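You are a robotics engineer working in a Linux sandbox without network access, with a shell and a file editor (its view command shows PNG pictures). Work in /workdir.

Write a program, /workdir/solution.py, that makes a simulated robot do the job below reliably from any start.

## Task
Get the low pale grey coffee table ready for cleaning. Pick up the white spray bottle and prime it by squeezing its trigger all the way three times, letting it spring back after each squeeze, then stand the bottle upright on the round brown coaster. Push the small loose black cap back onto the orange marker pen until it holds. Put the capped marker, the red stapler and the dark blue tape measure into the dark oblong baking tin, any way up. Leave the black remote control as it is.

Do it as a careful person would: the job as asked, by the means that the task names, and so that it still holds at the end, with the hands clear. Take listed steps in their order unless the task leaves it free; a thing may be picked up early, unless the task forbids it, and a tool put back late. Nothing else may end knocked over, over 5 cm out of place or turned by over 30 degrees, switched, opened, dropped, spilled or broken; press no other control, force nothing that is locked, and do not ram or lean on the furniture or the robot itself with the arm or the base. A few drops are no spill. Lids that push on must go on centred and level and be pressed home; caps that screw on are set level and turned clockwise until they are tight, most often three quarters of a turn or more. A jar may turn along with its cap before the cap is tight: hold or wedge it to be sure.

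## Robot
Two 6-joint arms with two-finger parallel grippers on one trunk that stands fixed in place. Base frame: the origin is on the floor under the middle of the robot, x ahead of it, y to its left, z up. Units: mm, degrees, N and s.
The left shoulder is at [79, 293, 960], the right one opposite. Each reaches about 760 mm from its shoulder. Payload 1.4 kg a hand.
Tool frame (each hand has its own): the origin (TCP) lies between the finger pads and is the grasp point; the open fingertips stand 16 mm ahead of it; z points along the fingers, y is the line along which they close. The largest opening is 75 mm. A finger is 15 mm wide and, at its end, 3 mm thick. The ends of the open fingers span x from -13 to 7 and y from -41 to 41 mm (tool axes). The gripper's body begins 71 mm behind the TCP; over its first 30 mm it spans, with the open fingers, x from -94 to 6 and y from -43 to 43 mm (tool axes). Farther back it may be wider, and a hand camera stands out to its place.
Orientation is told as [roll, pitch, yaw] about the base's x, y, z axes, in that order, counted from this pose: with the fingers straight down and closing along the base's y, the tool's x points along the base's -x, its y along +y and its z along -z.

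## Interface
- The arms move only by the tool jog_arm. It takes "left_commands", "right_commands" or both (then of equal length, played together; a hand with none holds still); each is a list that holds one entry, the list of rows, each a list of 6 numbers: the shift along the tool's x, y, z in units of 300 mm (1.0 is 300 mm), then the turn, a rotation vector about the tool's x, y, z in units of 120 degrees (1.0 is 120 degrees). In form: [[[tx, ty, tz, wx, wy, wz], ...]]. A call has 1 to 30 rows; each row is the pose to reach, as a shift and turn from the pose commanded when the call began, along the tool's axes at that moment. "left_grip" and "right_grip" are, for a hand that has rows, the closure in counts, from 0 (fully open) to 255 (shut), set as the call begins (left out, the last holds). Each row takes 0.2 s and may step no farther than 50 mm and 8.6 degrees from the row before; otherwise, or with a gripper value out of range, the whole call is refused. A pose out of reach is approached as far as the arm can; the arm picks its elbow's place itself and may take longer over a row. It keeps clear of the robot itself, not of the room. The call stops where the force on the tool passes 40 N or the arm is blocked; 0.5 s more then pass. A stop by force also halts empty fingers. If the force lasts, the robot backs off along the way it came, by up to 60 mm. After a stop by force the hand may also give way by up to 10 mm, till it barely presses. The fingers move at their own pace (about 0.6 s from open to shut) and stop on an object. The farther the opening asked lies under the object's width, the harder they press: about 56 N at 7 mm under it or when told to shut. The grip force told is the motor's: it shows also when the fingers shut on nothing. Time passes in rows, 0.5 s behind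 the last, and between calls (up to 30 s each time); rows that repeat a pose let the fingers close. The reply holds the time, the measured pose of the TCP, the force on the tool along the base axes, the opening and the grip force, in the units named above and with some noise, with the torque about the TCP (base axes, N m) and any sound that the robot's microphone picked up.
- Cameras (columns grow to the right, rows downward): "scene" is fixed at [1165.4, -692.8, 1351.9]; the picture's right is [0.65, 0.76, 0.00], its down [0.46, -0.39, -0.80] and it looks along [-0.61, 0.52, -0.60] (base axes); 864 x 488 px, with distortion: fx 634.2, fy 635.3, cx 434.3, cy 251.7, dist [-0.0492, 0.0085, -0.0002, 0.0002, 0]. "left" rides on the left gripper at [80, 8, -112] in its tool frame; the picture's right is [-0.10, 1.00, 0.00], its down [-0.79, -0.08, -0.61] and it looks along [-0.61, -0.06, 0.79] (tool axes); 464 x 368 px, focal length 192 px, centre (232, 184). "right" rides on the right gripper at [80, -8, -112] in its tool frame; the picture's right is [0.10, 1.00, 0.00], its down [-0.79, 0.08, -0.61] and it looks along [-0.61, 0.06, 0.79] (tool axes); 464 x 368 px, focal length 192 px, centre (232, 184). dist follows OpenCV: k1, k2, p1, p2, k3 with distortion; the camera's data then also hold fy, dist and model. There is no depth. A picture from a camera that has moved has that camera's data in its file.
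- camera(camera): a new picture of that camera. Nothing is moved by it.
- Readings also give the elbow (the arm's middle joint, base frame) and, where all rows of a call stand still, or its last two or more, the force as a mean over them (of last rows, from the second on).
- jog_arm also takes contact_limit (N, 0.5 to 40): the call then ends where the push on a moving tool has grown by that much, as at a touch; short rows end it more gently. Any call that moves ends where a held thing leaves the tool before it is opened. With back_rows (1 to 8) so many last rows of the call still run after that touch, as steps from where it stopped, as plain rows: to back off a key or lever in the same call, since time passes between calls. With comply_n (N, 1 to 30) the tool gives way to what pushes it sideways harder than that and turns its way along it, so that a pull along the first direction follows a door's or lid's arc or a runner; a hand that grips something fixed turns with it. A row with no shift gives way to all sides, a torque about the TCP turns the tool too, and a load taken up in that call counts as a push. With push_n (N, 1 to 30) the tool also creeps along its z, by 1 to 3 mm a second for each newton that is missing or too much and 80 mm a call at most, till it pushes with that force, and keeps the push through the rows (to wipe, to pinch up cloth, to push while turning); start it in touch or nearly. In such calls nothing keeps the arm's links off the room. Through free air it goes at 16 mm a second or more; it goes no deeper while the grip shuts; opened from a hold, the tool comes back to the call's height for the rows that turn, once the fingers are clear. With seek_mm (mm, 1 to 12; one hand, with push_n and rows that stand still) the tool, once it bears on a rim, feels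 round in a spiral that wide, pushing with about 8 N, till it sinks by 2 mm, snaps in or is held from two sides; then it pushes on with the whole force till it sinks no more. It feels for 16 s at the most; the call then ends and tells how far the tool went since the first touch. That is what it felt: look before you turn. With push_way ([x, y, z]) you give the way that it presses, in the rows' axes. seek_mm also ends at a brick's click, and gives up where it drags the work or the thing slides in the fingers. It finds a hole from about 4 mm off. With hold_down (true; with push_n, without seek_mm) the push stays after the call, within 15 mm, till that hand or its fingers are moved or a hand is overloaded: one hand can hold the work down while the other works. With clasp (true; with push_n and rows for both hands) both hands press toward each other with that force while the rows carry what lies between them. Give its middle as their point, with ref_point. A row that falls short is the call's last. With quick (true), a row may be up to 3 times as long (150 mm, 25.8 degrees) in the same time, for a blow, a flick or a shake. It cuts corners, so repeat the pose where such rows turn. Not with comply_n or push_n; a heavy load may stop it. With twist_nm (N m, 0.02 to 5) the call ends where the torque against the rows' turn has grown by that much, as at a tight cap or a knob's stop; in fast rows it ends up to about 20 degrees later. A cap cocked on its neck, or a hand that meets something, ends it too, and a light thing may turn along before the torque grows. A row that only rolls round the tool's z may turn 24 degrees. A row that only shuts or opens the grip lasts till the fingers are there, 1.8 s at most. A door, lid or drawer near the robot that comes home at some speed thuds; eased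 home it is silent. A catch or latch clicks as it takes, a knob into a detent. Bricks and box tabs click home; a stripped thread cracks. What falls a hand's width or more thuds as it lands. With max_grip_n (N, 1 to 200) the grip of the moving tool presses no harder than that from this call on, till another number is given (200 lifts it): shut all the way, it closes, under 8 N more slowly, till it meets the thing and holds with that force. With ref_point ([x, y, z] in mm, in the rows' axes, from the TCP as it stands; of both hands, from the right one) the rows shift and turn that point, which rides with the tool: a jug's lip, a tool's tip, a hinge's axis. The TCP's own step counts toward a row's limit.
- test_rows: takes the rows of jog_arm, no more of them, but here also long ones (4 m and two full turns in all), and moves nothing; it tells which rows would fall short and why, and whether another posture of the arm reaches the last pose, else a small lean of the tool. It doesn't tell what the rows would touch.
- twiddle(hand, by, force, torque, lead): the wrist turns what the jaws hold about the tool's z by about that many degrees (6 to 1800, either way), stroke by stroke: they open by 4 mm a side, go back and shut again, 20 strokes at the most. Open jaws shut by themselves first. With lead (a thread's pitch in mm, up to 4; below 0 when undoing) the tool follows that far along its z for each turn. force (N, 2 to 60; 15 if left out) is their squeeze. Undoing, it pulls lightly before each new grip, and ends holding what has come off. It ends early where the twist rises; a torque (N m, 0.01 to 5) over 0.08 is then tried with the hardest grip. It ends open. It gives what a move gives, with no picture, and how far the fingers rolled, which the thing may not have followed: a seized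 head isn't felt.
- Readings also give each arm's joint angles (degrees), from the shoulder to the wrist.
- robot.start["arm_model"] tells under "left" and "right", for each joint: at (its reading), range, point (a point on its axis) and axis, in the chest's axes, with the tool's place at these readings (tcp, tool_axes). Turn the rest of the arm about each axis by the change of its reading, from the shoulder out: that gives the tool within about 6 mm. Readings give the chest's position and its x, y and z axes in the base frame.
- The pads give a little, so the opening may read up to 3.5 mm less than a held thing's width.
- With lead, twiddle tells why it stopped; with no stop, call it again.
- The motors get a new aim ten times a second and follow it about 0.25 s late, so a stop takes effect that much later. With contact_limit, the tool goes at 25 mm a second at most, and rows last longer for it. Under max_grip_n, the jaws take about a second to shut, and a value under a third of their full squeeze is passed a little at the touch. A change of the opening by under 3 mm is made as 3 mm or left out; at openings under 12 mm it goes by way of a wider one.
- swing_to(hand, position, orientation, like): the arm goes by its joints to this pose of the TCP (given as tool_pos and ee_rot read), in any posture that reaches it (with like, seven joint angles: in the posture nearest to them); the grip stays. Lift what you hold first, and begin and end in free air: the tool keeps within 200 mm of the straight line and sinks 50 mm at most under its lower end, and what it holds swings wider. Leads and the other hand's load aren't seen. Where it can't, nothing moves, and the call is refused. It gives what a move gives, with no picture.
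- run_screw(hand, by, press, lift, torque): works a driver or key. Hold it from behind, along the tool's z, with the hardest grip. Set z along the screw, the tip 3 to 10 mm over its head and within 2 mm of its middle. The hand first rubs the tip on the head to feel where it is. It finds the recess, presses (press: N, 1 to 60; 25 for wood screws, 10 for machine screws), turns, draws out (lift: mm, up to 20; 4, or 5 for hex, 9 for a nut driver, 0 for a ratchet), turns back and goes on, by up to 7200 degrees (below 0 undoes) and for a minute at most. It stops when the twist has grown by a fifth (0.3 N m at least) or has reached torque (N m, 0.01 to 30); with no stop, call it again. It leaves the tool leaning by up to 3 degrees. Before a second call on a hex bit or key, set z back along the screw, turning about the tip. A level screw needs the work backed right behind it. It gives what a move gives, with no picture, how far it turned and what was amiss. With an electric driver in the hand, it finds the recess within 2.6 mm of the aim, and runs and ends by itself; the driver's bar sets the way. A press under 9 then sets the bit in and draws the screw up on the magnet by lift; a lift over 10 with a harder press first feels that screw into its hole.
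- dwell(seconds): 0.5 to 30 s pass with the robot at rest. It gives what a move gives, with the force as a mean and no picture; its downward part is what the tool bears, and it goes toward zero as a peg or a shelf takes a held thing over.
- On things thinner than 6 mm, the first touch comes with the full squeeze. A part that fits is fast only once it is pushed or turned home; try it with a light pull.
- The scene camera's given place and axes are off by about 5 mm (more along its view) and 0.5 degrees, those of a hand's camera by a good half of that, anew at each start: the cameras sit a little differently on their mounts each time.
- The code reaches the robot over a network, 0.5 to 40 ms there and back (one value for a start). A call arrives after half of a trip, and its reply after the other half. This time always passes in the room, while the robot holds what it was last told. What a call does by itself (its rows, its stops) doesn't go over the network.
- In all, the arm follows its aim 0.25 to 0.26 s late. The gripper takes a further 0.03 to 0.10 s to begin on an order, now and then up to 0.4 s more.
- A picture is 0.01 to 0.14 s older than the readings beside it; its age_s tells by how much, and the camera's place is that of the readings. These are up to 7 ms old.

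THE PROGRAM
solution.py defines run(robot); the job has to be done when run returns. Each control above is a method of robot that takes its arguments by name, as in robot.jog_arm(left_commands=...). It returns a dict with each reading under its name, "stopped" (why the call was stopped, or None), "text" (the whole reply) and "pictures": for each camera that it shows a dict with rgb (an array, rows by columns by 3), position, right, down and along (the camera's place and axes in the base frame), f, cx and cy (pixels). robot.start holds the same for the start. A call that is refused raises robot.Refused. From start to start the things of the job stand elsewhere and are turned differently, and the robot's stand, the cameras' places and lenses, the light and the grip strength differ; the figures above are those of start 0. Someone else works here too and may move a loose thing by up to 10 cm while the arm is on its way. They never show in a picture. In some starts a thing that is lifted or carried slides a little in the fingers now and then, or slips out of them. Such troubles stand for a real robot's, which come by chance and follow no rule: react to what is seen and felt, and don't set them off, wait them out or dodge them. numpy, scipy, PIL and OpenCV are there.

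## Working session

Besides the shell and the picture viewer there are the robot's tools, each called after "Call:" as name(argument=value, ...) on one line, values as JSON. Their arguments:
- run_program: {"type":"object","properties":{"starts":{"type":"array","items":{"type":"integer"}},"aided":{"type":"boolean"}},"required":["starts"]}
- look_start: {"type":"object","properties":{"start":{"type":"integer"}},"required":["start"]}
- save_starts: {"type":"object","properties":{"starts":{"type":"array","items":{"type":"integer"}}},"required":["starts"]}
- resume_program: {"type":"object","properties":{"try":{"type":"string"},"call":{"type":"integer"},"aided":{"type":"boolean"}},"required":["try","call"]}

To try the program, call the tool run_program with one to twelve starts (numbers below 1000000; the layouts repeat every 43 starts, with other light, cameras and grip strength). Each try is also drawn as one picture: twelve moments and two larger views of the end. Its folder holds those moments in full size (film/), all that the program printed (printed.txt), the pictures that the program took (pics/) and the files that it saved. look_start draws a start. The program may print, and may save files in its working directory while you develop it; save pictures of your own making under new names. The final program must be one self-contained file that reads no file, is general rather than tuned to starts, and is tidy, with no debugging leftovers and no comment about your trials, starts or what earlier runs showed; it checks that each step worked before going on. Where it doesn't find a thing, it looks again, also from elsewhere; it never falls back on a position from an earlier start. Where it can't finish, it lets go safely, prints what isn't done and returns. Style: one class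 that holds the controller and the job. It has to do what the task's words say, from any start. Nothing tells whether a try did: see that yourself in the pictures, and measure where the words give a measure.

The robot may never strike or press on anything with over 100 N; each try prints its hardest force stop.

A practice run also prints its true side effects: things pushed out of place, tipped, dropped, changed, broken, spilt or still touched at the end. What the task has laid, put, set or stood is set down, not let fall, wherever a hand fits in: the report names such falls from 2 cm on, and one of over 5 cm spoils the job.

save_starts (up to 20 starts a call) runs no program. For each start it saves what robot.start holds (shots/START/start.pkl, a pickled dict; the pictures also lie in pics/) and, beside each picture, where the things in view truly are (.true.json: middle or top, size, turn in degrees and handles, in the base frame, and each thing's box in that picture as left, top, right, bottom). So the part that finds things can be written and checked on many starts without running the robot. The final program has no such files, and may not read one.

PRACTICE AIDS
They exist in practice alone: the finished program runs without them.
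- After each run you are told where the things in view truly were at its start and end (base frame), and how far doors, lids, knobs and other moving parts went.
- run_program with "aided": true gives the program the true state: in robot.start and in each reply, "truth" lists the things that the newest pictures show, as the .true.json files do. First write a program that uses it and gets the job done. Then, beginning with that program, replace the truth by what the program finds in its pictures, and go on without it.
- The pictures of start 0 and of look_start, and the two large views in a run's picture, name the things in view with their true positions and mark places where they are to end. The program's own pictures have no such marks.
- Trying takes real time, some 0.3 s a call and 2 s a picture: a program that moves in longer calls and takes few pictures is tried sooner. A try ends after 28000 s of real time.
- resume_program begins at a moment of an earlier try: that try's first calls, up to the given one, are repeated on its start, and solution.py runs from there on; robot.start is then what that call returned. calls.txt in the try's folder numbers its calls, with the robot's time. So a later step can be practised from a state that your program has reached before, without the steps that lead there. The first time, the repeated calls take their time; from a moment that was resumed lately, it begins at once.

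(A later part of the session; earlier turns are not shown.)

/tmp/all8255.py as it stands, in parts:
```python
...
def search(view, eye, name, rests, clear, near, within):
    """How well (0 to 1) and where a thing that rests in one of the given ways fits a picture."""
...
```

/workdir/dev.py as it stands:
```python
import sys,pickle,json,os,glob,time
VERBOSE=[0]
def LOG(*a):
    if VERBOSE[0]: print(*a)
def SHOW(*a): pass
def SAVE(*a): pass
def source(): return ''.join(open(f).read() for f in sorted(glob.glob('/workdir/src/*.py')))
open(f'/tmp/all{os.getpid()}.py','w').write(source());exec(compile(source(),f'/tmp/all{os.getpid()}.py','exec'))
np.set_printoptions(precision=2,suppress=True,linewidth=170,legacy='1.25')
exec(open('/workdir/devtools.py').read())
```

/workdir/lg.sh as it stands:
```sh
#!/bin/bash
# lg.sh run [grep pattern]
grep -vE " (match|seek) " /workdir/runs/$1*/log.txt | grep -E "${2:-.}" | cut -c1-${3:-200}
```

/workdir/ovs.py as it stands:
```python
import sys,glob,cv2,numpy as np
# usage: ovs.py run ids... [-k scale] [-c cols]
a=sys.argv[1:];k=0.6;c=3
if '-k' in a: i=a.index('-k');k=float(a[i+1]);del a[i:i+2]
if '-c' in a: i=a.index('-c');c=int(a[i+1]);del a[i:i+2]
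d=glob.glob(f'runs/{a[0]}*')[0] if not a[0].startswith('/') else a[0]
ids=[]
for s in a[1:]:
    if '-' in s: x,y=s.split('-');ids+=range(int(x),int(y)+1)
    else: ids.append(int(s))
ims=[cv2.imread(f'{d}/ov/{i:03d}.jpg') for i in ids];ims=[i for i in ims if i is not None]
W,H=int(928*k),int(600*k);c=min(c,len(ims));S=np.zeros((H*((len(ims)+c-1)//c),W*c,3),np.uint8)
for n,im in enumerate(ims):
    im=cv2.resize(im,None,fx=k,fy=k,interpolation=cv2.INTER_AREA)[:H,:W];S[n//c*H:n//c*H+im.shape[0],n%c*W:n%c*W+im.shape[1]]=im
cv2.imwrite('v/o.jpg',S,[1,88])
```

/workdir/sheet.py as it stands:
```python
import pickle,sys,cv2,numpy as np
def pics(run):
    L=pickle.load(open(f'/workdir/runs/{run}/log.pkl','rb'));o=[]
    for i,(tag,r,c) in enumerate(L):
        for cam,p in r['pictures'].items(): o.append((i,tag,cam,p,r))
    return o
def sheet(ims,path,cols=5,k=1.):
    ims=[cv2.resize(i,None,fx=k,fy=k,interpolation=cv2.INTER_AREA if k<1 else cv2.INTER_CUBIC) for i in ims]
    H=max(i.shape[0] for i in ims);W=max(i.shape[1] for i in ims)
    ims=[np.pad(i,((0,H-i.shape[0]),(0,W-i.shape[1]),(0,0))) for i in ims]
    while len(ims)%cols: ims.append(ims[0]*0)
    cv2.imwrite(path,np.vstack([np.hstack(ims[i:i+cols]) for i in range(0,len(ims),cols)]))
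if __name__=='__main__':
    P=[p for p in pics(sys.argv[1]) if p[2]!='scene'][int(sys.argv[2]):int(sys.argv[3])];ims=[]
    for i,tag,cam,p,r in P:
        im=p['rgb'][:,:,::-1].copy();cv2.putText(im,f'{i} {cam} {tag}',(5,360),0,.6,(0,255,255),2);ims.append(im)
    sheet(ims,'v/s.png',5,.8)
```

```bash
cd /workdir && ./lg.sh 026_start20 "truth|PIC|line up|slide|seat 0" 230 | awk '$1>203 && $1<350' | head -100; cat t_tip.py
```

```text
 204.2 PIC 38 scene
 204.2 truth {'marker pen': ([352.0, 168.0, 616.0], -102.0, 128), 'marker cap': ([363.0, 63.0, 690.0], -132.0, 51)}
 204.2 PIC 39 right
 204.2 truth {'marker pen': ([352.0, 168.0, 616.0], -102.0, 128), 'marker cap': ([363.0, 63.0, 690.0], -132.0, 51)}
 204.2 PIC 40 scene
 204.2 truth {'marker pen': ([352.0, 168.0, 616.0], -102.0, 128), 'marker cap': ([363.0, 63.0, 690.0], -132.0, 51)}
 204.2 PIC 41 left
 204.2 truth {'marker pen': ([352.0, 168.0, 616.0], -102.0, 128), 'marker cap': ([363.0, 63.0, 690.0], -132.0, 51)}
 204.2 PIC 42 right
 204.2 truth {'marker pen': ([352.0, 168.0, 616.0], -102.0, 128), 'marker cap': ([363.0, 63.0, 690.0], -132.0, 51)}
 204.2 line up True 4.7 56.5
 207.1 PIC 43 scene
 207.1 truth {'marker pen': ([352.0, 168.0, 616.0], -102.0, 128), 'marker cap': ([362.0, 82.0, 682.0], -133.0, 54)}
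 207.1 PIC 44 left
 207.1 truth {'marker pen': ([352.0, 168.0, 616.0], -102.0, 128), 'marker cap': ([362.0, 82.0, 682.0], -133.0, 54)}
 207.1 PIC 45 right
 207.1 truth {'marker pen': ([352.0, 168.0, 616.0], -102.0, 128), 'marker cap': ([362.0, 82.0, 682.0], -133.0, 54)}
 207.1 line up True 2.8 36.7
 209.0 PIC 46 scene
 209.0 truth {'marker pen': ([352.0, 168.0, 616.0], -102.0, 128), 'marker cap': ([363.0, 89.0, 671.0], -133.0, 55)}
 209.0 PIC 47 left
 209.0 truth {'marker pen': ([352.0, 168.0, 616.0], -102.0, 128), 'marker cap': ([363.0, 89.0, 672.0], -133.0, 55)}
 209.0 PIC 48 right
 209.0 truth {'marker pen': ([352.0, 168.0, 616.0], -102.0, 128), 'marker cap': ([363.0, 89.0, 672.0], -133.0, 55)}
 209.0 line up True 1.5 24.7
 210.7 slide [ 1.4 19.7]
 212.2 slide [ 1.7 13.2]
 213.7 slide [0.6 6.3]
 215.1 seat 0 [4.3 3.2]
 228.8 PIC 49 scene
 228.8 truth {'marker pen': ([356.0, 169.0, 617.0], -101.0, 129), 'marker cap': ([366.0, 72.0, 688.0], -135.0, 55)}
 234.8 PIC 50 scene
 234.8 truth {'marker pen': ([312.0, 172.0, 575.0], -107.0, 124), 'marker cap': ([372.0, 37.0, 637.0], -135.0, 54)}
 234.8 PIC 51 left
 234.8 truth {'marker pen': ([312.0, 172.0, 575.0], -107.0, 124), 'marker cap': ([372.0, 37.0, 637.0], -135.0, 54)}
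 237.2 PIC 52 scene
 237.2 truth {'marker pen': ([312.0, 172.0, 575.0], -107.0, 124), 'marker cap': ([344.0, 63.0, 647.0], -103.0, 56)}
 237.2 PIC 53 right
 237.2 truth {'marker pen': ([312.0, 172.0, 575.0], -107.0, 124), 'marker cap': ([344.0, 63.0, 647.0], -103.0, 56)}
 237.2 PIC 54 scene
 237.2 truth {'marker pen': ([312.0, 172.0, 575.0], -107.0, 124), 'marker cap': ([344.0, 63.0, 647.0], -103.0, 56)}
 237.2 PIC 55 left
 237.2 truth {'marker pen': ([312.0, 172.0, 575.0], -107.0, 124), 'marker cap': ([344.0, 63.0, 647.0], -103.0, 56)}
 237.2 PIC 56 right
 237.2 truth {'marker pen': ([312.0, 172.0, 575.0], -107.0, 124), 'marker cap': ([344.0, 63.0, 647.0], -103.0, 56)}
 237.2 line up True 4.2 61.6
 239.9 PIC 57 scene
 239.9 truth {'marker pen': ([312.0, 172.0, 575.0], -107.0, 124), 'marker cap': ([336.0, 85.0, 637.0], -103.0, 57)}
 239.9 PIC 58 left
 239.9 truth {'marker pen': ([312.0, 172.0, 575.0], -107.0, 124), 'marker cap': ([336.0, 85.0, 637.0], -103.0, 57)}
 239.9 PIC 59 right
 239.9 truth {'marker pen': ([312.0, 172.0, 575.0], -107.0, 124), 'marker cap': ([336.0, 85.0, 637.0], -103.0, 57)}
 239.9 line up True 4.7 37.7
 241.7 PIC 60 scene
 241.7 truth {'marker pen': ([312.0, 172.0, 575.0], -107.0, 124), 'marker cap': ([339.0, 94.0, 628.0], -103.0, 58)}
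 241.7 PIC 61 left
 241.7 truth {'marker pen': ([312.0, 172.0, 575.0], -107.0, 124), 'marker cap': ([339.0, 94.0, 628.0], -103.0, 58)}
 241.7 PIC 62 right
 241.7 truth {'marker pen': ([312.0, 172.0, 575.0], -107.0, 124), 'marker cap': ([339.0, 94.0, 628.0], -103.0, 58)}
 241.7 line up True 2.8 24.7
 243.6 PIC 63 scene
 243.6 truth {'marker pen': ([312.0, 172.0, 575.0], -107.0, 124), 'marker cap': ([333.0, 93.0, 626.0], -103.0, 56)}
 243.6 PIC 64 left
 243.6 truth {'marker pen': ([312.0, 172.0, 575.0], -107.0, 124), 'marker cap': ([333.0, 93.0, 626.0], -103.0, 56)}
 243.6 PIC 65 right
 243.6 truth {'marker pen': ([312.0, 172.0, 575.0], -107.0, 124), 'marker cap': ([333.0, 93.0, 626.0], -103.0, 56)}
 243.6 line up True 4.4 23.9
 245.2 PIC 66 scene
 245.2 truth {'marker pen': ([312.0, 172.0, 575.0], -107.0, 124), 'marker cap': ([337.0, 96.0, 629.0], -103.0, 56)}
 245.2 PIC 67 left
 245.2 truth {'marker pen': ([312.0, 172.0, 575.0], -107.0, 124), 'marker cap': ([336.0, 96.0, 629.0], -103.0, 56)}
 245.2 PIC 68 right
 245.2 truth {'marker pen': ([312.0, 172.0, 575.0], -107.0, 124), 'marker cap': ([337.0, 96.0, 629.0], -103.0, 56)}
 245.2 line up True 2.0 24.6
 247.2 PIC 69 scene
 247.2 truth {'marker pen': ([312.0, 172.0, 575.0], -107.0, 124), 'marker cap': ([336.0, 96.0, 629.0], -104.0, 57)}
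 247.2 PIC 70 left
 247.2 truth {'marker pen': ([312.0, 172.0, 575.0], -107.0, 124), 'marker cap': ([336.0, 96.0, 629.0], -104.0, 57)}
 247.2 PIC 71 right
 247.2 truth {'marker pen': ([312.0, 172.0, 575.0], -107.0, 124), 'marker cap': ([336.0, 96.0, 629.0], -104.0, 57)}
 247.2 line up True 1.5 24.2
 249.0 slide [ 0.9 18.6]
 250.5 slide [ 1.4 13.3]
 252.0 slide [2.4 6.1]
 253.4 seat 0 [4.9 3. ]
 267.3 PIC 72 scene
 267.3 truth {'marker pen': ([311.0, 174.0, 575.0], -106.0, 126), 'marker cap': ([340.0, 78.0, 644.0], -105.0, 57)}
 273.7 PIC 73 scene
 273.7 truth {'marker pen': ([424.0, 194.0, 583.0], -113.0, 137), 'marker cap': ([328.0, 35.0, 636.0], -105.0, 56)}
 273.7 PIC 74 left
 273.7 truth {'marker pen': ([424.0, 194.0, 583.0], -113.0, 137), 'marker cap': ([328.0, 35.0, 636.0], -105.0, 56)}
 276.1 PIC 75 scene
 276.1 truth {'marker pen': ([424.0, 194.0, 583.0], -113.0, 137), 'marker cap': ([425.0, 98.0, 674.0], -132.0, 46)}
 276.1 PIC 76 right
 276.1 truth {'marker pen': ([424.0, 194.0, 583.0], -113.0, 137), 'marker cap': ([425.0, 98.0, 674.0], -132.0, 46)}
 276.1 PIC 77 scene
 276.1 truth {'marker pen': ([424.0, 194.0, 583.0], -113.0, 137), 'marker cap': ([425.0, 98.0, 674.0], -132.0, 46)}
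 276.1 PIC 78 left
 276.1 truth {'marker pen': ([424.0, 194.0, 583.0], -113.0, 137), 'marker cap': ([425.0, 98.0, 674.0], -132.0, 46)}
 276.1 PIC 79 right
from off import *
G=Job.match.__globals__;T=[];out=[];G['LOG']=lambda *a:out.append(a)
for run in sys.argv[2:]:
  for l in open(glob.glob(f'runs/{run}*')[0]+'/log.txt'):
    if ' PIC ' in l and 'scene' not in l:
        n=int(l.split()[2]);j,v=load(run,n)
        if j.arms[v.camera].held=='cap' and j.arms[OTHER[v.camera]].held=='pen' and j.seating()[0]<40 and j.seating()[1]<90:
            s0=np.round(j.seating(),1);out.clear()
            for h in SIDE: s=j.slot[h,'slack'];j.spread[s,s]+=np.eye(6)*float(sys.argv[1])**2
            ok=j.match(v,'pen',PEN_TIP);s1=np.round(j.seating(),1);j.match(v,'pen');j.match(v,'cap')
            print(run,n,ok,s0,s1,np.round(j.seating(),1),[o[3] for o in out])
            size=56;k=4;seen=inverse(j.eye(v.camera))@j.pose('pen');o=np.clip(np.rint(project(v,carry(seen,30*Z))-size/2),0,v.size-size).astype(int)
            im=cv2.resize(v.raw['rgb'][o[1]:o[1]+size,o[0]:o[0]+size,::-1].copy(),None,fx=k,fy=k,interpolation=cv2.INTER_CUBIC);draw(im,v,SHAPES['pen'],seen,k,(255,255,0),off=o);draw(im,v,SHAPES['cap'],inverse(j.eye(v.camera))@j.pose('cap'),k,(0,255,0),off=o)
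            cv2.putText(im,f'{run[-1]}:{n} {ok}',(3,14),0,.5,(0,255,255),1);T.append(im)
T+=[T[0]*0]*(-len(T)%8);cv2.imwrite('v/o.jpg',np.vstack([np.hstack(T[i:i+8]) for i in range(0,len(T),8)]))
```

```bash
cd /workdir && ls runs/026_start20* runs/026_start20*/film; cat runs/026_start20*/printed.txt | tail -5; sed -n 185,240p runs/026_start20*/calls.txt | cut -c1-150
```

```text
runs/026_start20:
calls.txt
cappen.state
drive.txt
faced.state
film
film.png
log.txt
ov
pics
primebottle.state
printed.txt
putmarker.state
putstapler.state
puttape.state
shots.pkl
solution.py
standbottle.state
votes.pkl

runs/026_start20/film:
00_0s.png
01_54s.png
02_117s.png
03_172s.png
04_221s.png
05_245s.png
06_281s.png
07_311s.png
08_318s.png
09_377s.png
10_464s.png
11_477s.png
Mishaps: row 1 steps farther than a row can; nothing moved
The job is done.
185 197.8 s test_rows
186 204.2 s jog_arm
187 204.2 s camera
188 204.3 s camera
189 204.4 s camera
190 204.6 s camera
191 204.7 s camera
192 204.8 s test_rows
193 207.1 s jog_arm
194 207.1 s camera
195 207.3 s camera
196 207.4 s camera
197 207.5 s test_rows
198 209.0 s jog_arm
199 209.0 s camera
200 209.2 s camera
201 209.2 s camera
202 210.7 s jog_arm
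203 212.2 s jog_arm
204 213.7 s jog_arm
205 213.8 s test_rows
206 215.1 s jog_arm
207 215.1 s test_rows
208 216.2 s jog_arm
209 216.2 s test_rows
210 217.4 s jog_arm
211 217.4 s test_rows
212 218.5 s jog_arm
213 218.5 s test_rows
214 219.7 s jog_arm
215 219.7 s test_rows
216 220.8 s jog_arm
217 220.8 s test_rows
218 221.9 s jog_arm
219 222.0 s test_rows
220 223.1 s jog_arm
221 223.1 s test_rows
222 224.2 s jog_arm
223 224.3 s test_rows
224 225.8 s jog_arm
225 225.8 s test_rows
226 225.8 s test_rows
227 228.8 s jog_arm
228 228.8 s camera
229 230.8 s swing_to
230 230.9 s test_rows
231 232.4 s jog_arm
232 233.2 s swing_to
233 233.2 s test_rows
234 234.8 s jog_arm
235 234.8 s camera
236 234.9 s camera
237 235.1 s test_rows
238 237.2 s jog_arm
239 237.2 s camera
240 237.3 s camera
```

```bash
cd /workdir && cat > t_tr.py <<'EOF'
import sys,glob,re,numpy as np
for run in sys.argv[1:]:
    last=None
    for l in open(glob.glob(f'runs/{run}*')[0]+'/log.txt'):
        if ' truth ' in l: last=eval(l[l.index('{'):])
        if ' line up ' in l and last and 'marker cap' in last and 'marker pen' in last:
            p,c=np.array(last['marker pen'][0]),np.array(last['marker cap'][0]);d=c-p;n=np.linalg.norm(d)
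            away=float(l.split()[-1])
            print(run,l.strip(),'| true dist-59 %.1f  diff %.1f'%(n-59,n-59-away),'tilts pen %.0f cap %.0f line %.0f'%(180-last['marker pen'][2],last['marker cap'][2],np.degrees(np.arccos(d[2]/n))))
        if re.search('seat|snap|pull|slide',l): print('     ',l.strip())
EOF
python t_tr.py 026_start4 026_start13 024_start1 024_start5 024_start6 026_start20 026_start3 | cut -c1-140
```

```text
026_start4 216.2 line up True 2.2 56.6 | true dist-59 56.1  diff -0.5 tilts pen 120 cap 58 line 59
026_start4 219.2 line up True 3.6 38.4 | true dist-59 37.2  diff -1.2 tilts pen 120 cap 60 line 58
026_start4 221.6 line up True 3.4 24.8 | true dist-59 23.2  diff -1.6 tilts pen 120 cap 60 line 61
026_start4 223.1 line up True 1.3 25.3 | true dist-59 21.8  diff -3.5 tilts pen 120 cap 61 line 60
      225.1 slide [ 1.1 19.5]
      226.7 slide [ 0.2 13. ]
      228.2 slide [2.1 8.5]
      229.6 seat 0 [3.7 0.4]
      232.0 SOUND heard: snap
      236.7 pull 1.9 [3.6 5.5]
026_start13 911.7 line up True 6.2 60.6 | true dist-59 61.0  diff 0.4 tilts pen 103 cap 78 line 80
026_start13 914.6 line up True 2.6 35.5 | true dist-59 38.1  diff 2.6 tilts pen 103 cap 78 line 76
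026_start13 916.3 line up True 0.8 28.3 | true dist-59 28.8  diff 0.5 tilts pen 103 cap 77 line 75
026_start13 918.0 line up True 1.7 24.2 | true dist-59 24.4  diff 0.2 tilts pen 103 cap 77 line 76
026_start13 920.1 line up True 2.7 23.1 | true dist-59 23.8  diff 0.7 tilts pen 103 cap 77 line 77
026_start13 922.0 line up True 2.7 25.1 | true dist-59 23.2  diff -1.9 tilts pen 103 cap 77 line 74
026_start13 923.5 line up True 1.9 23.2 | true dist-59 22.6  diff -0.6 tilts pen 103 cap 77 line 77
      927.9 slide [ 0.9 20.4]
      929.4 slide [ 0.6 12.1]
      931.0 slide [0.9 5.9]
      932.3 seat 0 [ 1.5 -0.9]
      936.8 SOUND heard: snap
      942.0 pull 0.3 [2.  3.1]
024_start1 186.9 line up True 3.6 60.7 | true dist-59 60.8  diff 0.1 tilts pen 130 cap 49 line 52
024_start1 190.2 line up True 2.3 34.7 | true dist-59 35.0  diff 0.3 tilts pen 130 cap 49 line 50
024_start1 192.0 line up True 1.7 27.7 | true dist-59 27.4  diff -0.3 tilts pen 130 cap 48 line 51
024_start1 193.6 line up True 0.3 24.3 | true dist-59 24.6  diff 0.3 tilts pen 130 cap 48 line 51
      195.6 slide [ 1.  19.7]
      197.1 slide [ 1.6 13. ]
      198.7 slide [ 1.3 10. ]
      200.0 seat 0 [3.2 7.9]
      204.8 seat 1 [ 4.1 -1.6]
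      209.5 SOUND heard: snap
      214.9 pull -0.5 [5.4 3.4]
024_start5 215.9 line up None 2.4 59.2 | true dist-59 63.7  diff 4.5 tilts pen 109 cap 69 line 73
024_start5 218.6 line up None 1.9 40.4 | true dist-59 45.2  diff 4.8 tilts pen 109 cap 69 line 72
024_start5 220.0 line up None 0.7 40.6 | true dist-59 45.2  diff 4.6 tilts pen 109 cap 69 line 73
024_start5 246.0 line up None 1.6 61.1 | true dist-59 61.6  diff 0.5 tilts pen 138 cap 44 line 42
024_start5 248.8 line up None 6.1 37.5 | true dist-59 38.5  diff 1.0 tilts pen 138 cap 42 line 43
024_start5 250.9 line up None 4.8 41.4 | true dist-59 42.6  diff 1.2 tilts pen 138 cap 43 line 37
024_start5 273.1 line up None 2.1 58.3 | true dist-59 60.7  diff 2.4 tilts pen 110 cap 70 line 71
024_start5 275.4 line up None 4.6 40.9 | true dist-59 44.4  diff 3.5 tilts pen 110 cap 71 line 68
024_start5 276.9 line up None 1.1 39.7 | true dist-59 42.7  diff 3.0 tilts pen 110 cap 70 line 70
024_start5 306.7 line up None 5.2 59.0 | true dist-59 61.9  diff 2.9 tilts pen 138 cap 42 line 41
024_start5 309.0 line up None 1.9 38.6 | true dist-59 42.2  diff 3.6 tilts pen 138 cap 41 line 44
024_start5 311.1 line up None 1.3 39.3 | true dist-59 41.7  diff 2.4 tilts pen 138 cap 41 line 43
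024_start5 416.2 line up True 5.6 61.5 | true dist-59 63.9  diff 2.4 tilts pen 131 cap 47 line 52
024_start5 419.0 line up True 2.2 35.0 | true dist-59 38.1  diff 3.1 tilts pen 131 cap 48 line 51
024_start5 420.8 line up True 1.6 25.9 | true dist-59 29.0  diff 3.1 tilts pen 131 cap 48 line 50
024_start5 422.4 line up True 0.5 25.5 | true dist-59 28.6  diff 3.1 tilts pen 131 cap 48 line 49
      424.3 slide [ 0.9 18.1]
      425.6 slide [ 1.9 13.6]
      427.2 slide [0.9 7.7]
      428.5 seat 0 [1.6 5.1]
      435.4 SOUND heard: snap
      441.2 pull -3.6 [3.6 1.2]
024_start6 187.2 line up True 2.5 58.5 | true dist-59 57.1  diff -1.4 tilts pen 116 cap 63 line 64
024_start6 190.2 line up True 7.8 36.5 | true dist-59 36.6  diff 0.1 tilts pen 116 cap 65 line 69
024_start6 192.7 line up True 4.8 27.5 | true dist-59 27.4  diff -0.1 tilts pen 116 cap 65 line 62
024_start6 194.9 line up True 5.8 27.1 | true dist-59 26.5  diff -0.6 tilts pen 116 cap 65 line 62
024_start6 196.7 line up True 2.3 23.4 | true dist-59 22.9  diff -0.5 tilts pen 116 cap 66 line 65
024_start6 198.8 line up True 4.6 22.8 | true dist-59 21.4  diff -1.4 tilts pen 116 cap 65 line 67
024_start6 200.4 line up True 2.4 25.3 | true dist-59 24.4  diff -0.9 tilts pen 116 cap 65 line 64
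      204.0 slide [ 2.1 18.5]
      206.0 slide [ 0.9 13.1]
      207.8 slide [1.7 7. ]
      209.2 seat 0 [ 1.  -2.3]
      212.9 SOUND heard: snap
      217.9 pull -0.6 [0.4 2.9]
026_start20 204.2 line up True 4.7 56.5 | true dist-59 69.9  diff 13.4 tilts pen 52 cap 51 line 55
026_start20 207.1 line up True 2.8 36.7 | true dist-59 49.9  diff 13.2 tilts pen 52 cap 54 line 53
026_start20 209.0 line up True 1.5 24.7 | true dist-59 38.5  diff 13.8 tilts pen 52 cap 55 line 55
      210.7 slide [ 1.4 19.7]
      212.2 slide [ 1.7 13.2]
      213.7 slide [0.6 6.3]
      215.1 seat 0 [4.3 3.2]
026_start20 237.2 line up True 4.2 61.6 | true dist-59 75.5  diff 13.9 tilts pen 56 cap 56 line 58
026_start20 239.9 line up True 4.7 37.7 | true dist-59 50.5  diff 12.8 tilts pen 56 cap 57 line 56
026_start20 241.7 line up True 2.8 24.7 | true dist-59 39.1  diff 14.4 tilts pen 56 cap 58 line 57
026_start20 243.6 line up True 4.4 23.9 | true dist-59 37.3  diff 13.4 tilts pen 56 cap 56 line 58
026_start20 245.2 line up True 2.0 24.6 | true dist-59 37.5  diff 12.9 tilts pen 56 cap 56 line 56
026_start20 247.2 line up True 1.5 24.2 | true dist-59 37.3  diff 13.1 tilts pen 56 cap 57 line 56
      249.0 slide [ 0.9 18.6]
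      250.5 slide [ 1.4 13.3]
      252.0 slide [2.4 6.1]
      253.4 seat 0 [4.9 3. ]
026_start20 276.1 line up True 6.8 60.9 | true dist-59 73.3  diff 12.4 tilts pen 43 cap 46 line 47
026_start20 279.1 line up True 3.9 37.9 | true dist-59 49.9  diff 12.0 tilts pen 43 cap 44 line 44
026_start20 281.0 line up True 0.7 26.8 | true dist-59 38.7  diff 11.9 tilts pen 43 cap 43 line 43
      282.8 slide [ 1.2 18.9]
      284.4 slide [ 0.8 13.6]
      285.9 slide [1.1 6. ]
      287.2 seat 0 [3.9 3.6]
      303.0 pull 4.2 [10.3 12.3]
026_start20 307.1 line up True 5.8 36.1 | true dist-59 46.6  diff 10.5 tilts pen 43 cap 42 line 43
026_start20 309.0 line up True 5.0 37.9 | true dist-59 48.0  diff 10.1 tilts pen 43 cap 43 line 42
026_start20 310.8 line up True 3.6 26.7 | true dist-59 37.2  diff 10.5 tilts pen 43 cap 41 line 44
026_start20 312.6 line up True 6.0 23.3 | true dist-59 33.0  diff 9.7 tilts pen 43 cap 42 line 42
026_start20 314.3 line up True 2.0 25.0 | true dist-59 35.2  diff 10.2 tilts pen 43 cap 43 line 44
026_start20 315.7 line up True 1.8 24.0 | true dist-59 35.1  diff 11.1 tilts pen 43 cap 43 line 45
026_start20 317.6 line up True 3.2 24.0 | true dist-59 35.1  diff 11.1 tilts pen 43 cap 42 line 46
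      321.1 slide [ 2.8 18.9]
      322.6 slide [ 2.6 13.3]
      324.2 slide [2.  6.8]
      325.5 seat 0 [1.1 5.4]
      341.3 pull 5.2 [ 1.7 10.5]
026_start3 249.3 line up False 1.6 60.0 | true dist-59 63.8  diff 3.8 tilts pen 96 cap 84 line 83
026_start3 251.9 line up False 2.5 40.6 | true dist-59 43.7  diff 3.1 tilts pen 96 cap 84 line 83
026_start3 253.6 line up False 1.4 40.1 | true dist-59 43.1  diff 3.0 tilts pen 96 cap 83 line 83
026_start3 267.1 line up True 2.8 60.6 | true dist-59 62.9  diff 2.3 tilts pen 103 cap 78 line 74
026_start3 269.8 line up True 1.1 38.1 | true dist-59 42.0  diff 3.9 tilts pen 103 cap 77 line 72
026_start3 271.9 line up True 2.5 27.5 | true dist-59 30.6  diff 3.1 tilts pen 103 cap 77 line 74
026_start3 273.4 line up True 1.9 24.1 | true dist-59 26.8  diff 2.7 tilts pen 103 cap 78 line 74
026_start3 275.1 line up True 0.2 23.1 | true dist-59 26.1  diff 3.0 tilts pen 103 cap 78 line 72
      276.8 slide [ 3.  19.3]
      278.6 slide [ 0.4 15.8]
      280.3 slide [ 1.  14.4]
      281.7 seat 0 [ 2.6 12.6]
      286.4 seat 1 [ 7.  12.5]
      291.2 seat 2 [ 7.4 12.6]
      296.0 seat 3 [8.9 3.7]
026_start3 299.5 line up True 9.0 23.4 | true dist-59 26.7  diff 3.3 tilts pen 105 cap 79 line 75
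026_start3 302.8 line up True 3.5 36.7 | true dist-59 41.0  diff 4.3 tilts pen 105 cap 73 line 68
026_start3 304.7 line up True 2.5 26.3 | true dist-59 29.3  diff 3.0 tilts pen 105 cap 73 line 71
026_start3 306.5 line up True 1.9 25.1 | true dist-59 27.0  diff 1.9 tilts pen 105 cap 74 line 70
026_start3 308.2 line up True 1.5 24.4 | true dist-59 27.0  diff 2.6 tilts pen 105 cap 74 line 67
      309.9 slide [ 3.3 19.1]
      311.6 slide [ 0.8 12.4]
      313.2 slide [0.8 8.1]
      314.5 seat 0 [1.3 5.5]
      319.3 seat 1 [1.5 5.4]
026_start3 345.5 line up False 1.4 60.0 | true dist-59 120.9  diff 60.9 tilts pen 17 cap 72 line 72
026_start3 348.1 line up False 1.2 39.9 | true dist-59 100.7  diff 60.8 tilts pen 17 cap 72 line 71
026_start3 349.8 line up False 0.4 39.8 | true dist-59 100.7  diff 60.9 tilts pen 17 cap 72 line 71
026_start3 365.4 line up False 4.0 61.6 | true dist-59 121.7  diff 60.1 tilts pen 42 cap 69 line 78
026_start3 368.6 line up False 1.4 41.6 | true dist-59 102.6  diff 61.0 tilts pen 42 cap 69 line 76
026_start3 370.5 line up False 0.6 40.3 | true dist-59 101.2  diff 60.9 tilts pen 42 cap 69 line 76
026_start3 381.1 line up False 2.9 60.8 | true dist-59 116.0  diff 55.2 tilts pen 34 cap 50 line 59
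026_start3 383.8 line up False 1.7 39.3 | true dist-59 96.1  diff 56.8 tilts pen 34 cap 49 line 57
026_start3 385.5 line up False 1.1 38.5 | true dist-59 94.7  diff 56.2 tilts pen 34 cap 50 line 56
026_start3 397.0 line up False 9.6 59.2 | true dist-59 119.9  diff 60.7 tilts pen 10 cap 49 line 56
026_start3 401.8 line up False 2.6 40.2 | true dist-59 102.7  diff 62.5 tilts pen 10 cap 59 line 53
026_start3 403.8 line up False 2.5 39.8 | true dist-59 103.0  diff 63.2 tilts pen 10 cap 59 line 53
026_start3 454.7 line up False 2.9 58.3 | true dist-59 114.9  diff 56.6 tilts pen 11 cap 81 line 69
026_start3 457.5 line up False 3.2 42.7 | true dist-59 101.1  diff 58.4 tilts pen 11 cap 81 line 66
026_start3 459.7 line up False 4.6 40.3 | true dist-59 99.5  diff 59.2 tilts pen 11 cap 81 line 67
026_start3 475.8 line up False 2.3 59.3 | true dist-59 116.2  diff 56.9 tilts pen 11 cap 72 line 59
026_start3 478.3 line up False 2.9 40.2 | true dist-59 97.8  diff 57.6 tilts pen 11 cap 71 line 59
026_start3 479.8 line up False 1.6 38.3 | true dist-59 97.0  diff 58.7 tilts pen 11 cap 72 line 58
```

```bash
cd /workdir && cat off.py | head -60; cat zoom.py; ./lg.sh 026_start20 "elect|nib|take pen|lay pen|ready|PIC|truth" 200 | awk '$1<204'; grep -E "seek.* pen|match.* pen" runs/026_start20/log.txt | awk '$1<204' | cut -c1-110
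```

```text
from dev import *
class Fake:
    Refused=KeyError
    def __init__(s,n): s.start=pickle.load(open(f'/workdir/shots/{n}/start.pkl','rb'))
def setjoints(j,hand,q):
    s=-SIDE[hand];j.reply=dict(j.reply);j.reply[hand+'_joint angles']=[s*q[0],q[1],0,q[2],q[3],s*q[4]+90,s*q[5]]
def world(n):
    j=Job(Fake(n));T=true_poses(n)
    for k,p in T.items(): j.register(k,settled(k,p),on_table(p,1,1))
    for h in SIDE: setjoints(j,h,parked(h))
    j.field=ConvexHull([p[:2,3] for p in T.values()]).equations
    return j
def load(run,n):
    st,cam,raw=pickle.load(open(glob.glob(f'/workdir/runs/{run}*')[0]+'/ov/%03d.pkl'%n,'rb'));raw['rgb']=cv2.imdecode(raw['rgb'],1)
    j=Job.__new__(Job);j.__dict__.update(st);v=make_view(cam,raw);v.raw=raw;return j,v
def shots(run):
    d=glob.glob(f'/workdir/runs/{run}*')[0];S=[]
    for r,c,raw in pickle.load(open(d+'/shots.pkl','rb')):
        v=make_view(c['camera'],raw);v.raw=raw;S.append((r,v))
    n=int(d.split('start')[-1]);return n,Job(Fake(n)),S
from sheet import sheet
class Halt(Exception): pass
class Dry:
    """follows commands exactly; stops at a picture"""
    Refused=KeyError;n=0
    def __init__(s,j): s.j=j
    def test_rows(s,**k): return {'text':''}
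    def camera(s,**k): raise Halt
    def dwell(s,**k): return s.j.reply
    def swing_to(s,**k): return s.j.reply
    def jog_arm(s,**k):
        j=s.j;old=j.reply
        for h in SIDE:
            if h+'_commands' in k:
                r=np.array(k[h+'_commands'][0][-1]);P=j.arms[h].command@from_twist(np.r_[r[3:]*120,r[:3]*300]);setjoints(j,h,joints_for(h,P)-friction(link_poses(h,joints_for(h,P)))*j.arms[h].way)
            if h+'_grip' in k: j.reply=dict(j.reply);j.reply[h+'_width']=max(75*(1-k[h+'_grip']/255),j.arms[h].width if j.arms[h].held else 0)
        new=dict(j.reply,stopped=None,text='');j.reply=old;return new
def dry(run,n):
    if isinstance(n,str): j=Job.__new__(Job);j.__dict__.update(pickle.load(open(glob.glob(f'/workdir/runs/{run}*')[0]+f'/{n}.state','rb')))
    else: j,v=load(run,n);j.study(v)
    j.robot=Dry(j);return j
def explain(j,hand,q):
    L=j.links(hand,q);arm=arm_shape(L,j.opening(hand))[1:]+placed(L[6],j.load(hand))
    o={'trunk':TRUNK,'arm':arm_shape(j.links(OTHER[hand]),j.opening(OTHER[hand]))}|{n:j.solids(n) for n,t in j.things.items() if t.holder!=hand}
    return {k:round(gap(arm,p)) for k,p in o.items() if gap(arm,p)<60},'low',round(lowest(arm)-TABLE),'leeway',round(j.leeway({hand:q}))
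def spy():
    old=Job.route
    def route(s,hand,goal,m):
        r=old(s,hand,goal,m)
        if not r and m<15: LOG("NOPATH",hand,s.joints(hand).round(),explain(s,hand,s.joints(hand)),goal.round(),explain(s,hand,goal))
        return r
    Job.route=route
from off import *
# zoom.py run name size id... : raw (brightened) and overlaid crops round a thing
run,name,size=sys.argv[1],sys.argv[2],int(sys.argv[3]);T=[]
for n in sys.argv[4:]:
    j,v=load(run,int(n));j.study(v);back=inverse(j.eye(v.camera))
    c=project(v,carry(back@j.pose(name),(50*Z if name in('pen','marker') else 0*Z)));o=np.clip(np.rint(c-size/2),0,v.size-size).astype(int)
    k=400//size;rgb=v.raw['rgb'] if v.camera in SIDE else v.rgb.astype(np.uint8)
    im=cv2.resize(rgb[o[1]:o[1]+size,o[0]:o[0]+size,::-1].copy(),None,fx=k,fy=k,interpolation=cv2.INTER_CUBIC)
    im=(255*(im/255.)**0.6).astype(np.uint8);ov=im.copy()
    for m in j.things:
        if m in(name,'pen','cap','marker'): draw(ov,v,SHAPES[m],back@j.pose(m),k,off=o)
    cv2.putText(ov,f'{n} {v.camera}',(5,20),0,.6,(0,255,255),2);T.append(np.vstack([im,ov]))
cv2.imwrite('v/o.jpg',np.hstack(T),[1,90])
  29.8 elect bottle [(1.73, 651.0, -106.0, 40)]
  29.8 elect stapler [(0.08, 274.0, -426.0, -57)]
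  29.8 elect pen [(2.0, 427.0, -311.0, 14)]
  29.8 elect coaster [(2.41, 662.0, -254.0, 1)]
  29.8 elect tin [(0.59, 366.0, -153.0, 168), (-0.91, 368.0, -167.0, 1), (0.77, 374.0, -150.0, -12), (0.65, 362.0, -153.0, -12)]
  29.8 elect tape [(1.25, 422.0, -28.0, -7), (1.25, 419.0, -26.0, 174)]
  29.8 elect remote [(1.42, 683.0, -462.0, 59), (1.43, 691.0, -461.0, 60)]
  29.8 elect cap [(-1.82, 794.0, -377.0, 0), (-1.31, 196.0, 82.0, 0), (0.89, 314.0, -261.0, 0), (-1.93, 815.0, 549.0, 0), (-1.48, 812.0, 608.0, 0)]
   9.9 PIC 1 scene
  12.0 PIC 2 left
  13.8 PIC 3 left
  15.6 PIC 4 left
  18.1 PIC 5 left
  23.7 PIC 6 right
  25.6 PIC 7 right
  27.4 PIC 8 right
  29.8 PIC 9 right
  33.5 ready bottle 1.48
  51.7 PIC 10 right
  54.7 PIC 11 right
  63.3 PIC 12 right
  63.3 truth {'spray bottle': ([661.0, -114.0, 605.0], 41.0, 1)}
  67.9 PIC 13 scene
  67.9 truth {'spray bottle': ([480.0, 111.0, 634.0], 1.0, 1)}
  67.9 PIC 14 right
  67.9 truth {'spray bottle': ([480.0, 111.0, 634.0], 1.0, 1)}
  73.7 PIC 15 left
  73.7 truth {'spray bottle': ([485.0, 108.0, 635.0], 1.0, 1)}
  76.8 PIC 16 left
  76.8 truth {'spray bottle': ([485.0, 108.0, 636.0], 1.0, 1)}
  84.6 PIC 17 left
  84.6 truth {'spray bottle': ([489.0, 106.0, 637.0], 0.0, 0)}
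  92.1 PIC 18 left
  92.1 truth {'spray bottle': ([490.0, 105.0, 638.0], 0.0, 0)}
 105.8 PIC 19 scene
 105.8 truth {'spray bottle': ([496.0, 104.0, 640.0], 0.0, 1)}
 105.8 PIC 20 right
 105.8 truth {'spray bottle': ([496.0, 104.0, 640.0], 0.0, 1)}
 110.9 PIC 21 scene
 110.9 truth {'spray bottle': ([673.0, -268.0, 619.0], 1.0, 1)}
 110.9 PIC 22 right
 110.9 truth {'spray bottle': ([673.0, -268.0, 619.0], 1.0, 1)}
 119.6 PIC 23 right
 119.6 ready pen inf
 126.6 PIC 24 right
 128.4 PIC 25 right
 135.8 take pen right off [0.12 0.2  0.05 0.74 1.04 0.07] grip [  0.  80.   0. -12.   0. -10.]
 139.1 PIC 26 right
 139.1 truth {'marker pen': ([435.0, -325.0, 482.0], 109.0, 91)}
 144.9 PIC 27 scene
 144.9 truth {'marker pen': ([360.0, 25.0, 485.0], 137.0, 88)}
 144.9 PIC 28 right
 144.9 truth {'marker pen': ([360.0, 25.0, 485.0], 137.0, 88)}
 148.2 lay pen right off [-0.15  0.54 -0.1   0.06 -0.06  1.14]
 152.6 nib flipped
 152.6 PIC 29 right
 152.6 ready pen 0.35
 152.6 ready cap 0.22
 152.6 ready pen 0.35
 162.0 PIC 30 left
 163.8 PIC 31 left
 168.3 take pen left off [-0.1  -0.12  0.27  0.89 -0.06 -0.76] grip [-127.    0. -127.  -11.    0.  -35.]
 171.6 PIC 32 left
 171.6 truth {'marker pen': ([359.0, 23.0, 483.0], 150.0, 90)}
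 171.6 ready cap 0.22
 179.1 PIC 33 right
 179.1 truth {'marker pen': ([385.0, 53.0, 552.0], 120.0, 90)}
 181.0 PIC 34 right
 181.0 truth {'marker pen': ([385.0, 53.0, 552.0], 120.0, 90)}
 190.3 PIC 35 right
 190.3 truth {'marker pen': ([386.0, 54.0, 553.0], 120.0, 90), 'marker cap': ([320.0, -271.0, 492.0], -1.0, 0)}
 197.5 PIC 36 scene
 197.5 truth {'marker pen': ([352.0, 167.0, 616.0], -103.0, 128), 'marker cap': ([368.0, -288.0, 554.0], -1.0, 1)}
 197.5 PIC 37 left
 197.5 truth {'marker pen': ([352.0, 167.0, 616.0], -103.0, 128), 'marker cap': ([369.0, -289.0, 554.0], -1.0, 1)}
   9.9 seek scene pen 0.54 (array([ 390., -319.,  459.]), 11)
  12.0 seek left pen 0.22 (array([ 808., -450.,  459.]), -54)
  13.8 seek left pen 0.22 (array([754., 696., 459.]), -138)
  15.6 seek left pen 1.0 (array([ 418., -322.,  459.]), 15)
  15.6 match left pen None
  18.1 match left pen (1.0, 0.66, 0.8)
  23.7 match right pen (0.96, 1.0, 1.0)
  25.6 match right pen (1.0, 0.94, 1.7)
  27.4 match right pen (0.99, 1.0, 2.0)
  29.8 match right pen (1.0, 0.99, 0.4)
   9.9 match scene pen (0.8, 0.37, 0.0)
  12.0 match left pen None
  12.0 match left pen None
  13.8 match left pen None
  13.8 match left pen None
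  15.6 match left pen (0.93, 0.72, 0.6)
  18.1 match left pen (1.0, 0.62, 0.3)
  23.7 match right pen (0.94, 1.0, 0.2)
  25.6 match right pen (1.0, 0.93, 0.8)
  27.4 match right pen (0.99, 1.0, 1.9)
  29.8 match right pen (1.0, 0.98, 0.4)
   9.9 match scene pen (0.8, 0.37, 0.0)
  12.0 match left pen None
  12.0 match left pen None
  13.8 match left pen None
  13.8 match left pen None
  15.6 match left pen (0.99, 0.72, 0.4)
  18.1 match left pen (1.0, 0.66, 0.5)
  23.7 match right pen (0.92, 1.0, 0.1)
  25.6 match right pen (0.97, 0.93, 0.4)
  27.4 match right pen (1.0, 1.0, 0.6)
  29.8 match right pen (1.0, 0.99, 0.2)
  51.7 match right pen None
  51.7 match right pen None
  54.7 match right pen None
  54.7 match right pen None
  63.3 match right pen None
  63.3 match right pen None
  67.9 match scene pen (0.81, 0.37, 0.3)
  67.9 match right pen None
  67.9 match right pen None
  73.7 match left pen None
  73.7 match left pen None
  76.8 match left pen None
  76.8 match left pen None
  84.6 match left pen None
  84.6 match left pen None
  92.1 match left pen None
  92.1 match left pen None
 105.8 match scene pen (0.8, 0.37, 0.1)
 105.8 match right pen None
 105.8 match right pen None
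 110.9 match scene pen (0.83, 0.37, 0.0)
 110.9 match right pen None
 110.9 match right pen None
 119.6 match right pen None
 119.6 match right pen None
 126.6 match right pen (0.96, 1.0, 0.2)
 128.4 match right pen (0.96, 1.0, 1.0)
 139.1 match right pen (1.0, 0.54, 0.2)
 144.9 match scene pen (0.98, 0.63, 0.9)
 144.9 match right pen (0.8, 0.54, 0.3)
 152.6 match right pen (0.83, 1.0, 0.2)
 162.0 match left pen (0.74, 1.0, 0.3)
 163.8 match left pen (0.74, 1.0, 0.4)
 171.6 match left pen (0.72, 0.7, 0.9)
 179.1 match right pen None
 179.1 match right pen None
 181.0 match right pen None
 181.0 match right pen None
 190.3 match right pen None
 190.3 match right pen None
 197.5 match scene pen (0.85, 0.57, 0.1)
 197.5 match left pen (0.79, 0.7, 0.8)
```

```bash
cd /workdir && python ovs.py 026_start20 25 29 30 31 -k 0.9 -c 2 && cat dev.py | head -50
```

```text
import sys,pickle,json,os,glob,time
VERBOSE=[0]
def LOG(*a):
    if VERBOSE[0]: print(*a)
def SHOW(*a): pass
def SAVE(*a): pass
def source(): return ''.join(open(f).read() for f in sorted(glob.glob('/workdir/src/*.py')))
open(f'/tmp/all{os.getpid()}.py','w').write(source());exec(compile(source(),f'/tmp/all{os.getpid()}.py','exec'))
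np.set_printoptions(precision=2,suppress=True,linewidth=170,legacy='1.25')
exec(open('/workdir/devtools.py').read())
```

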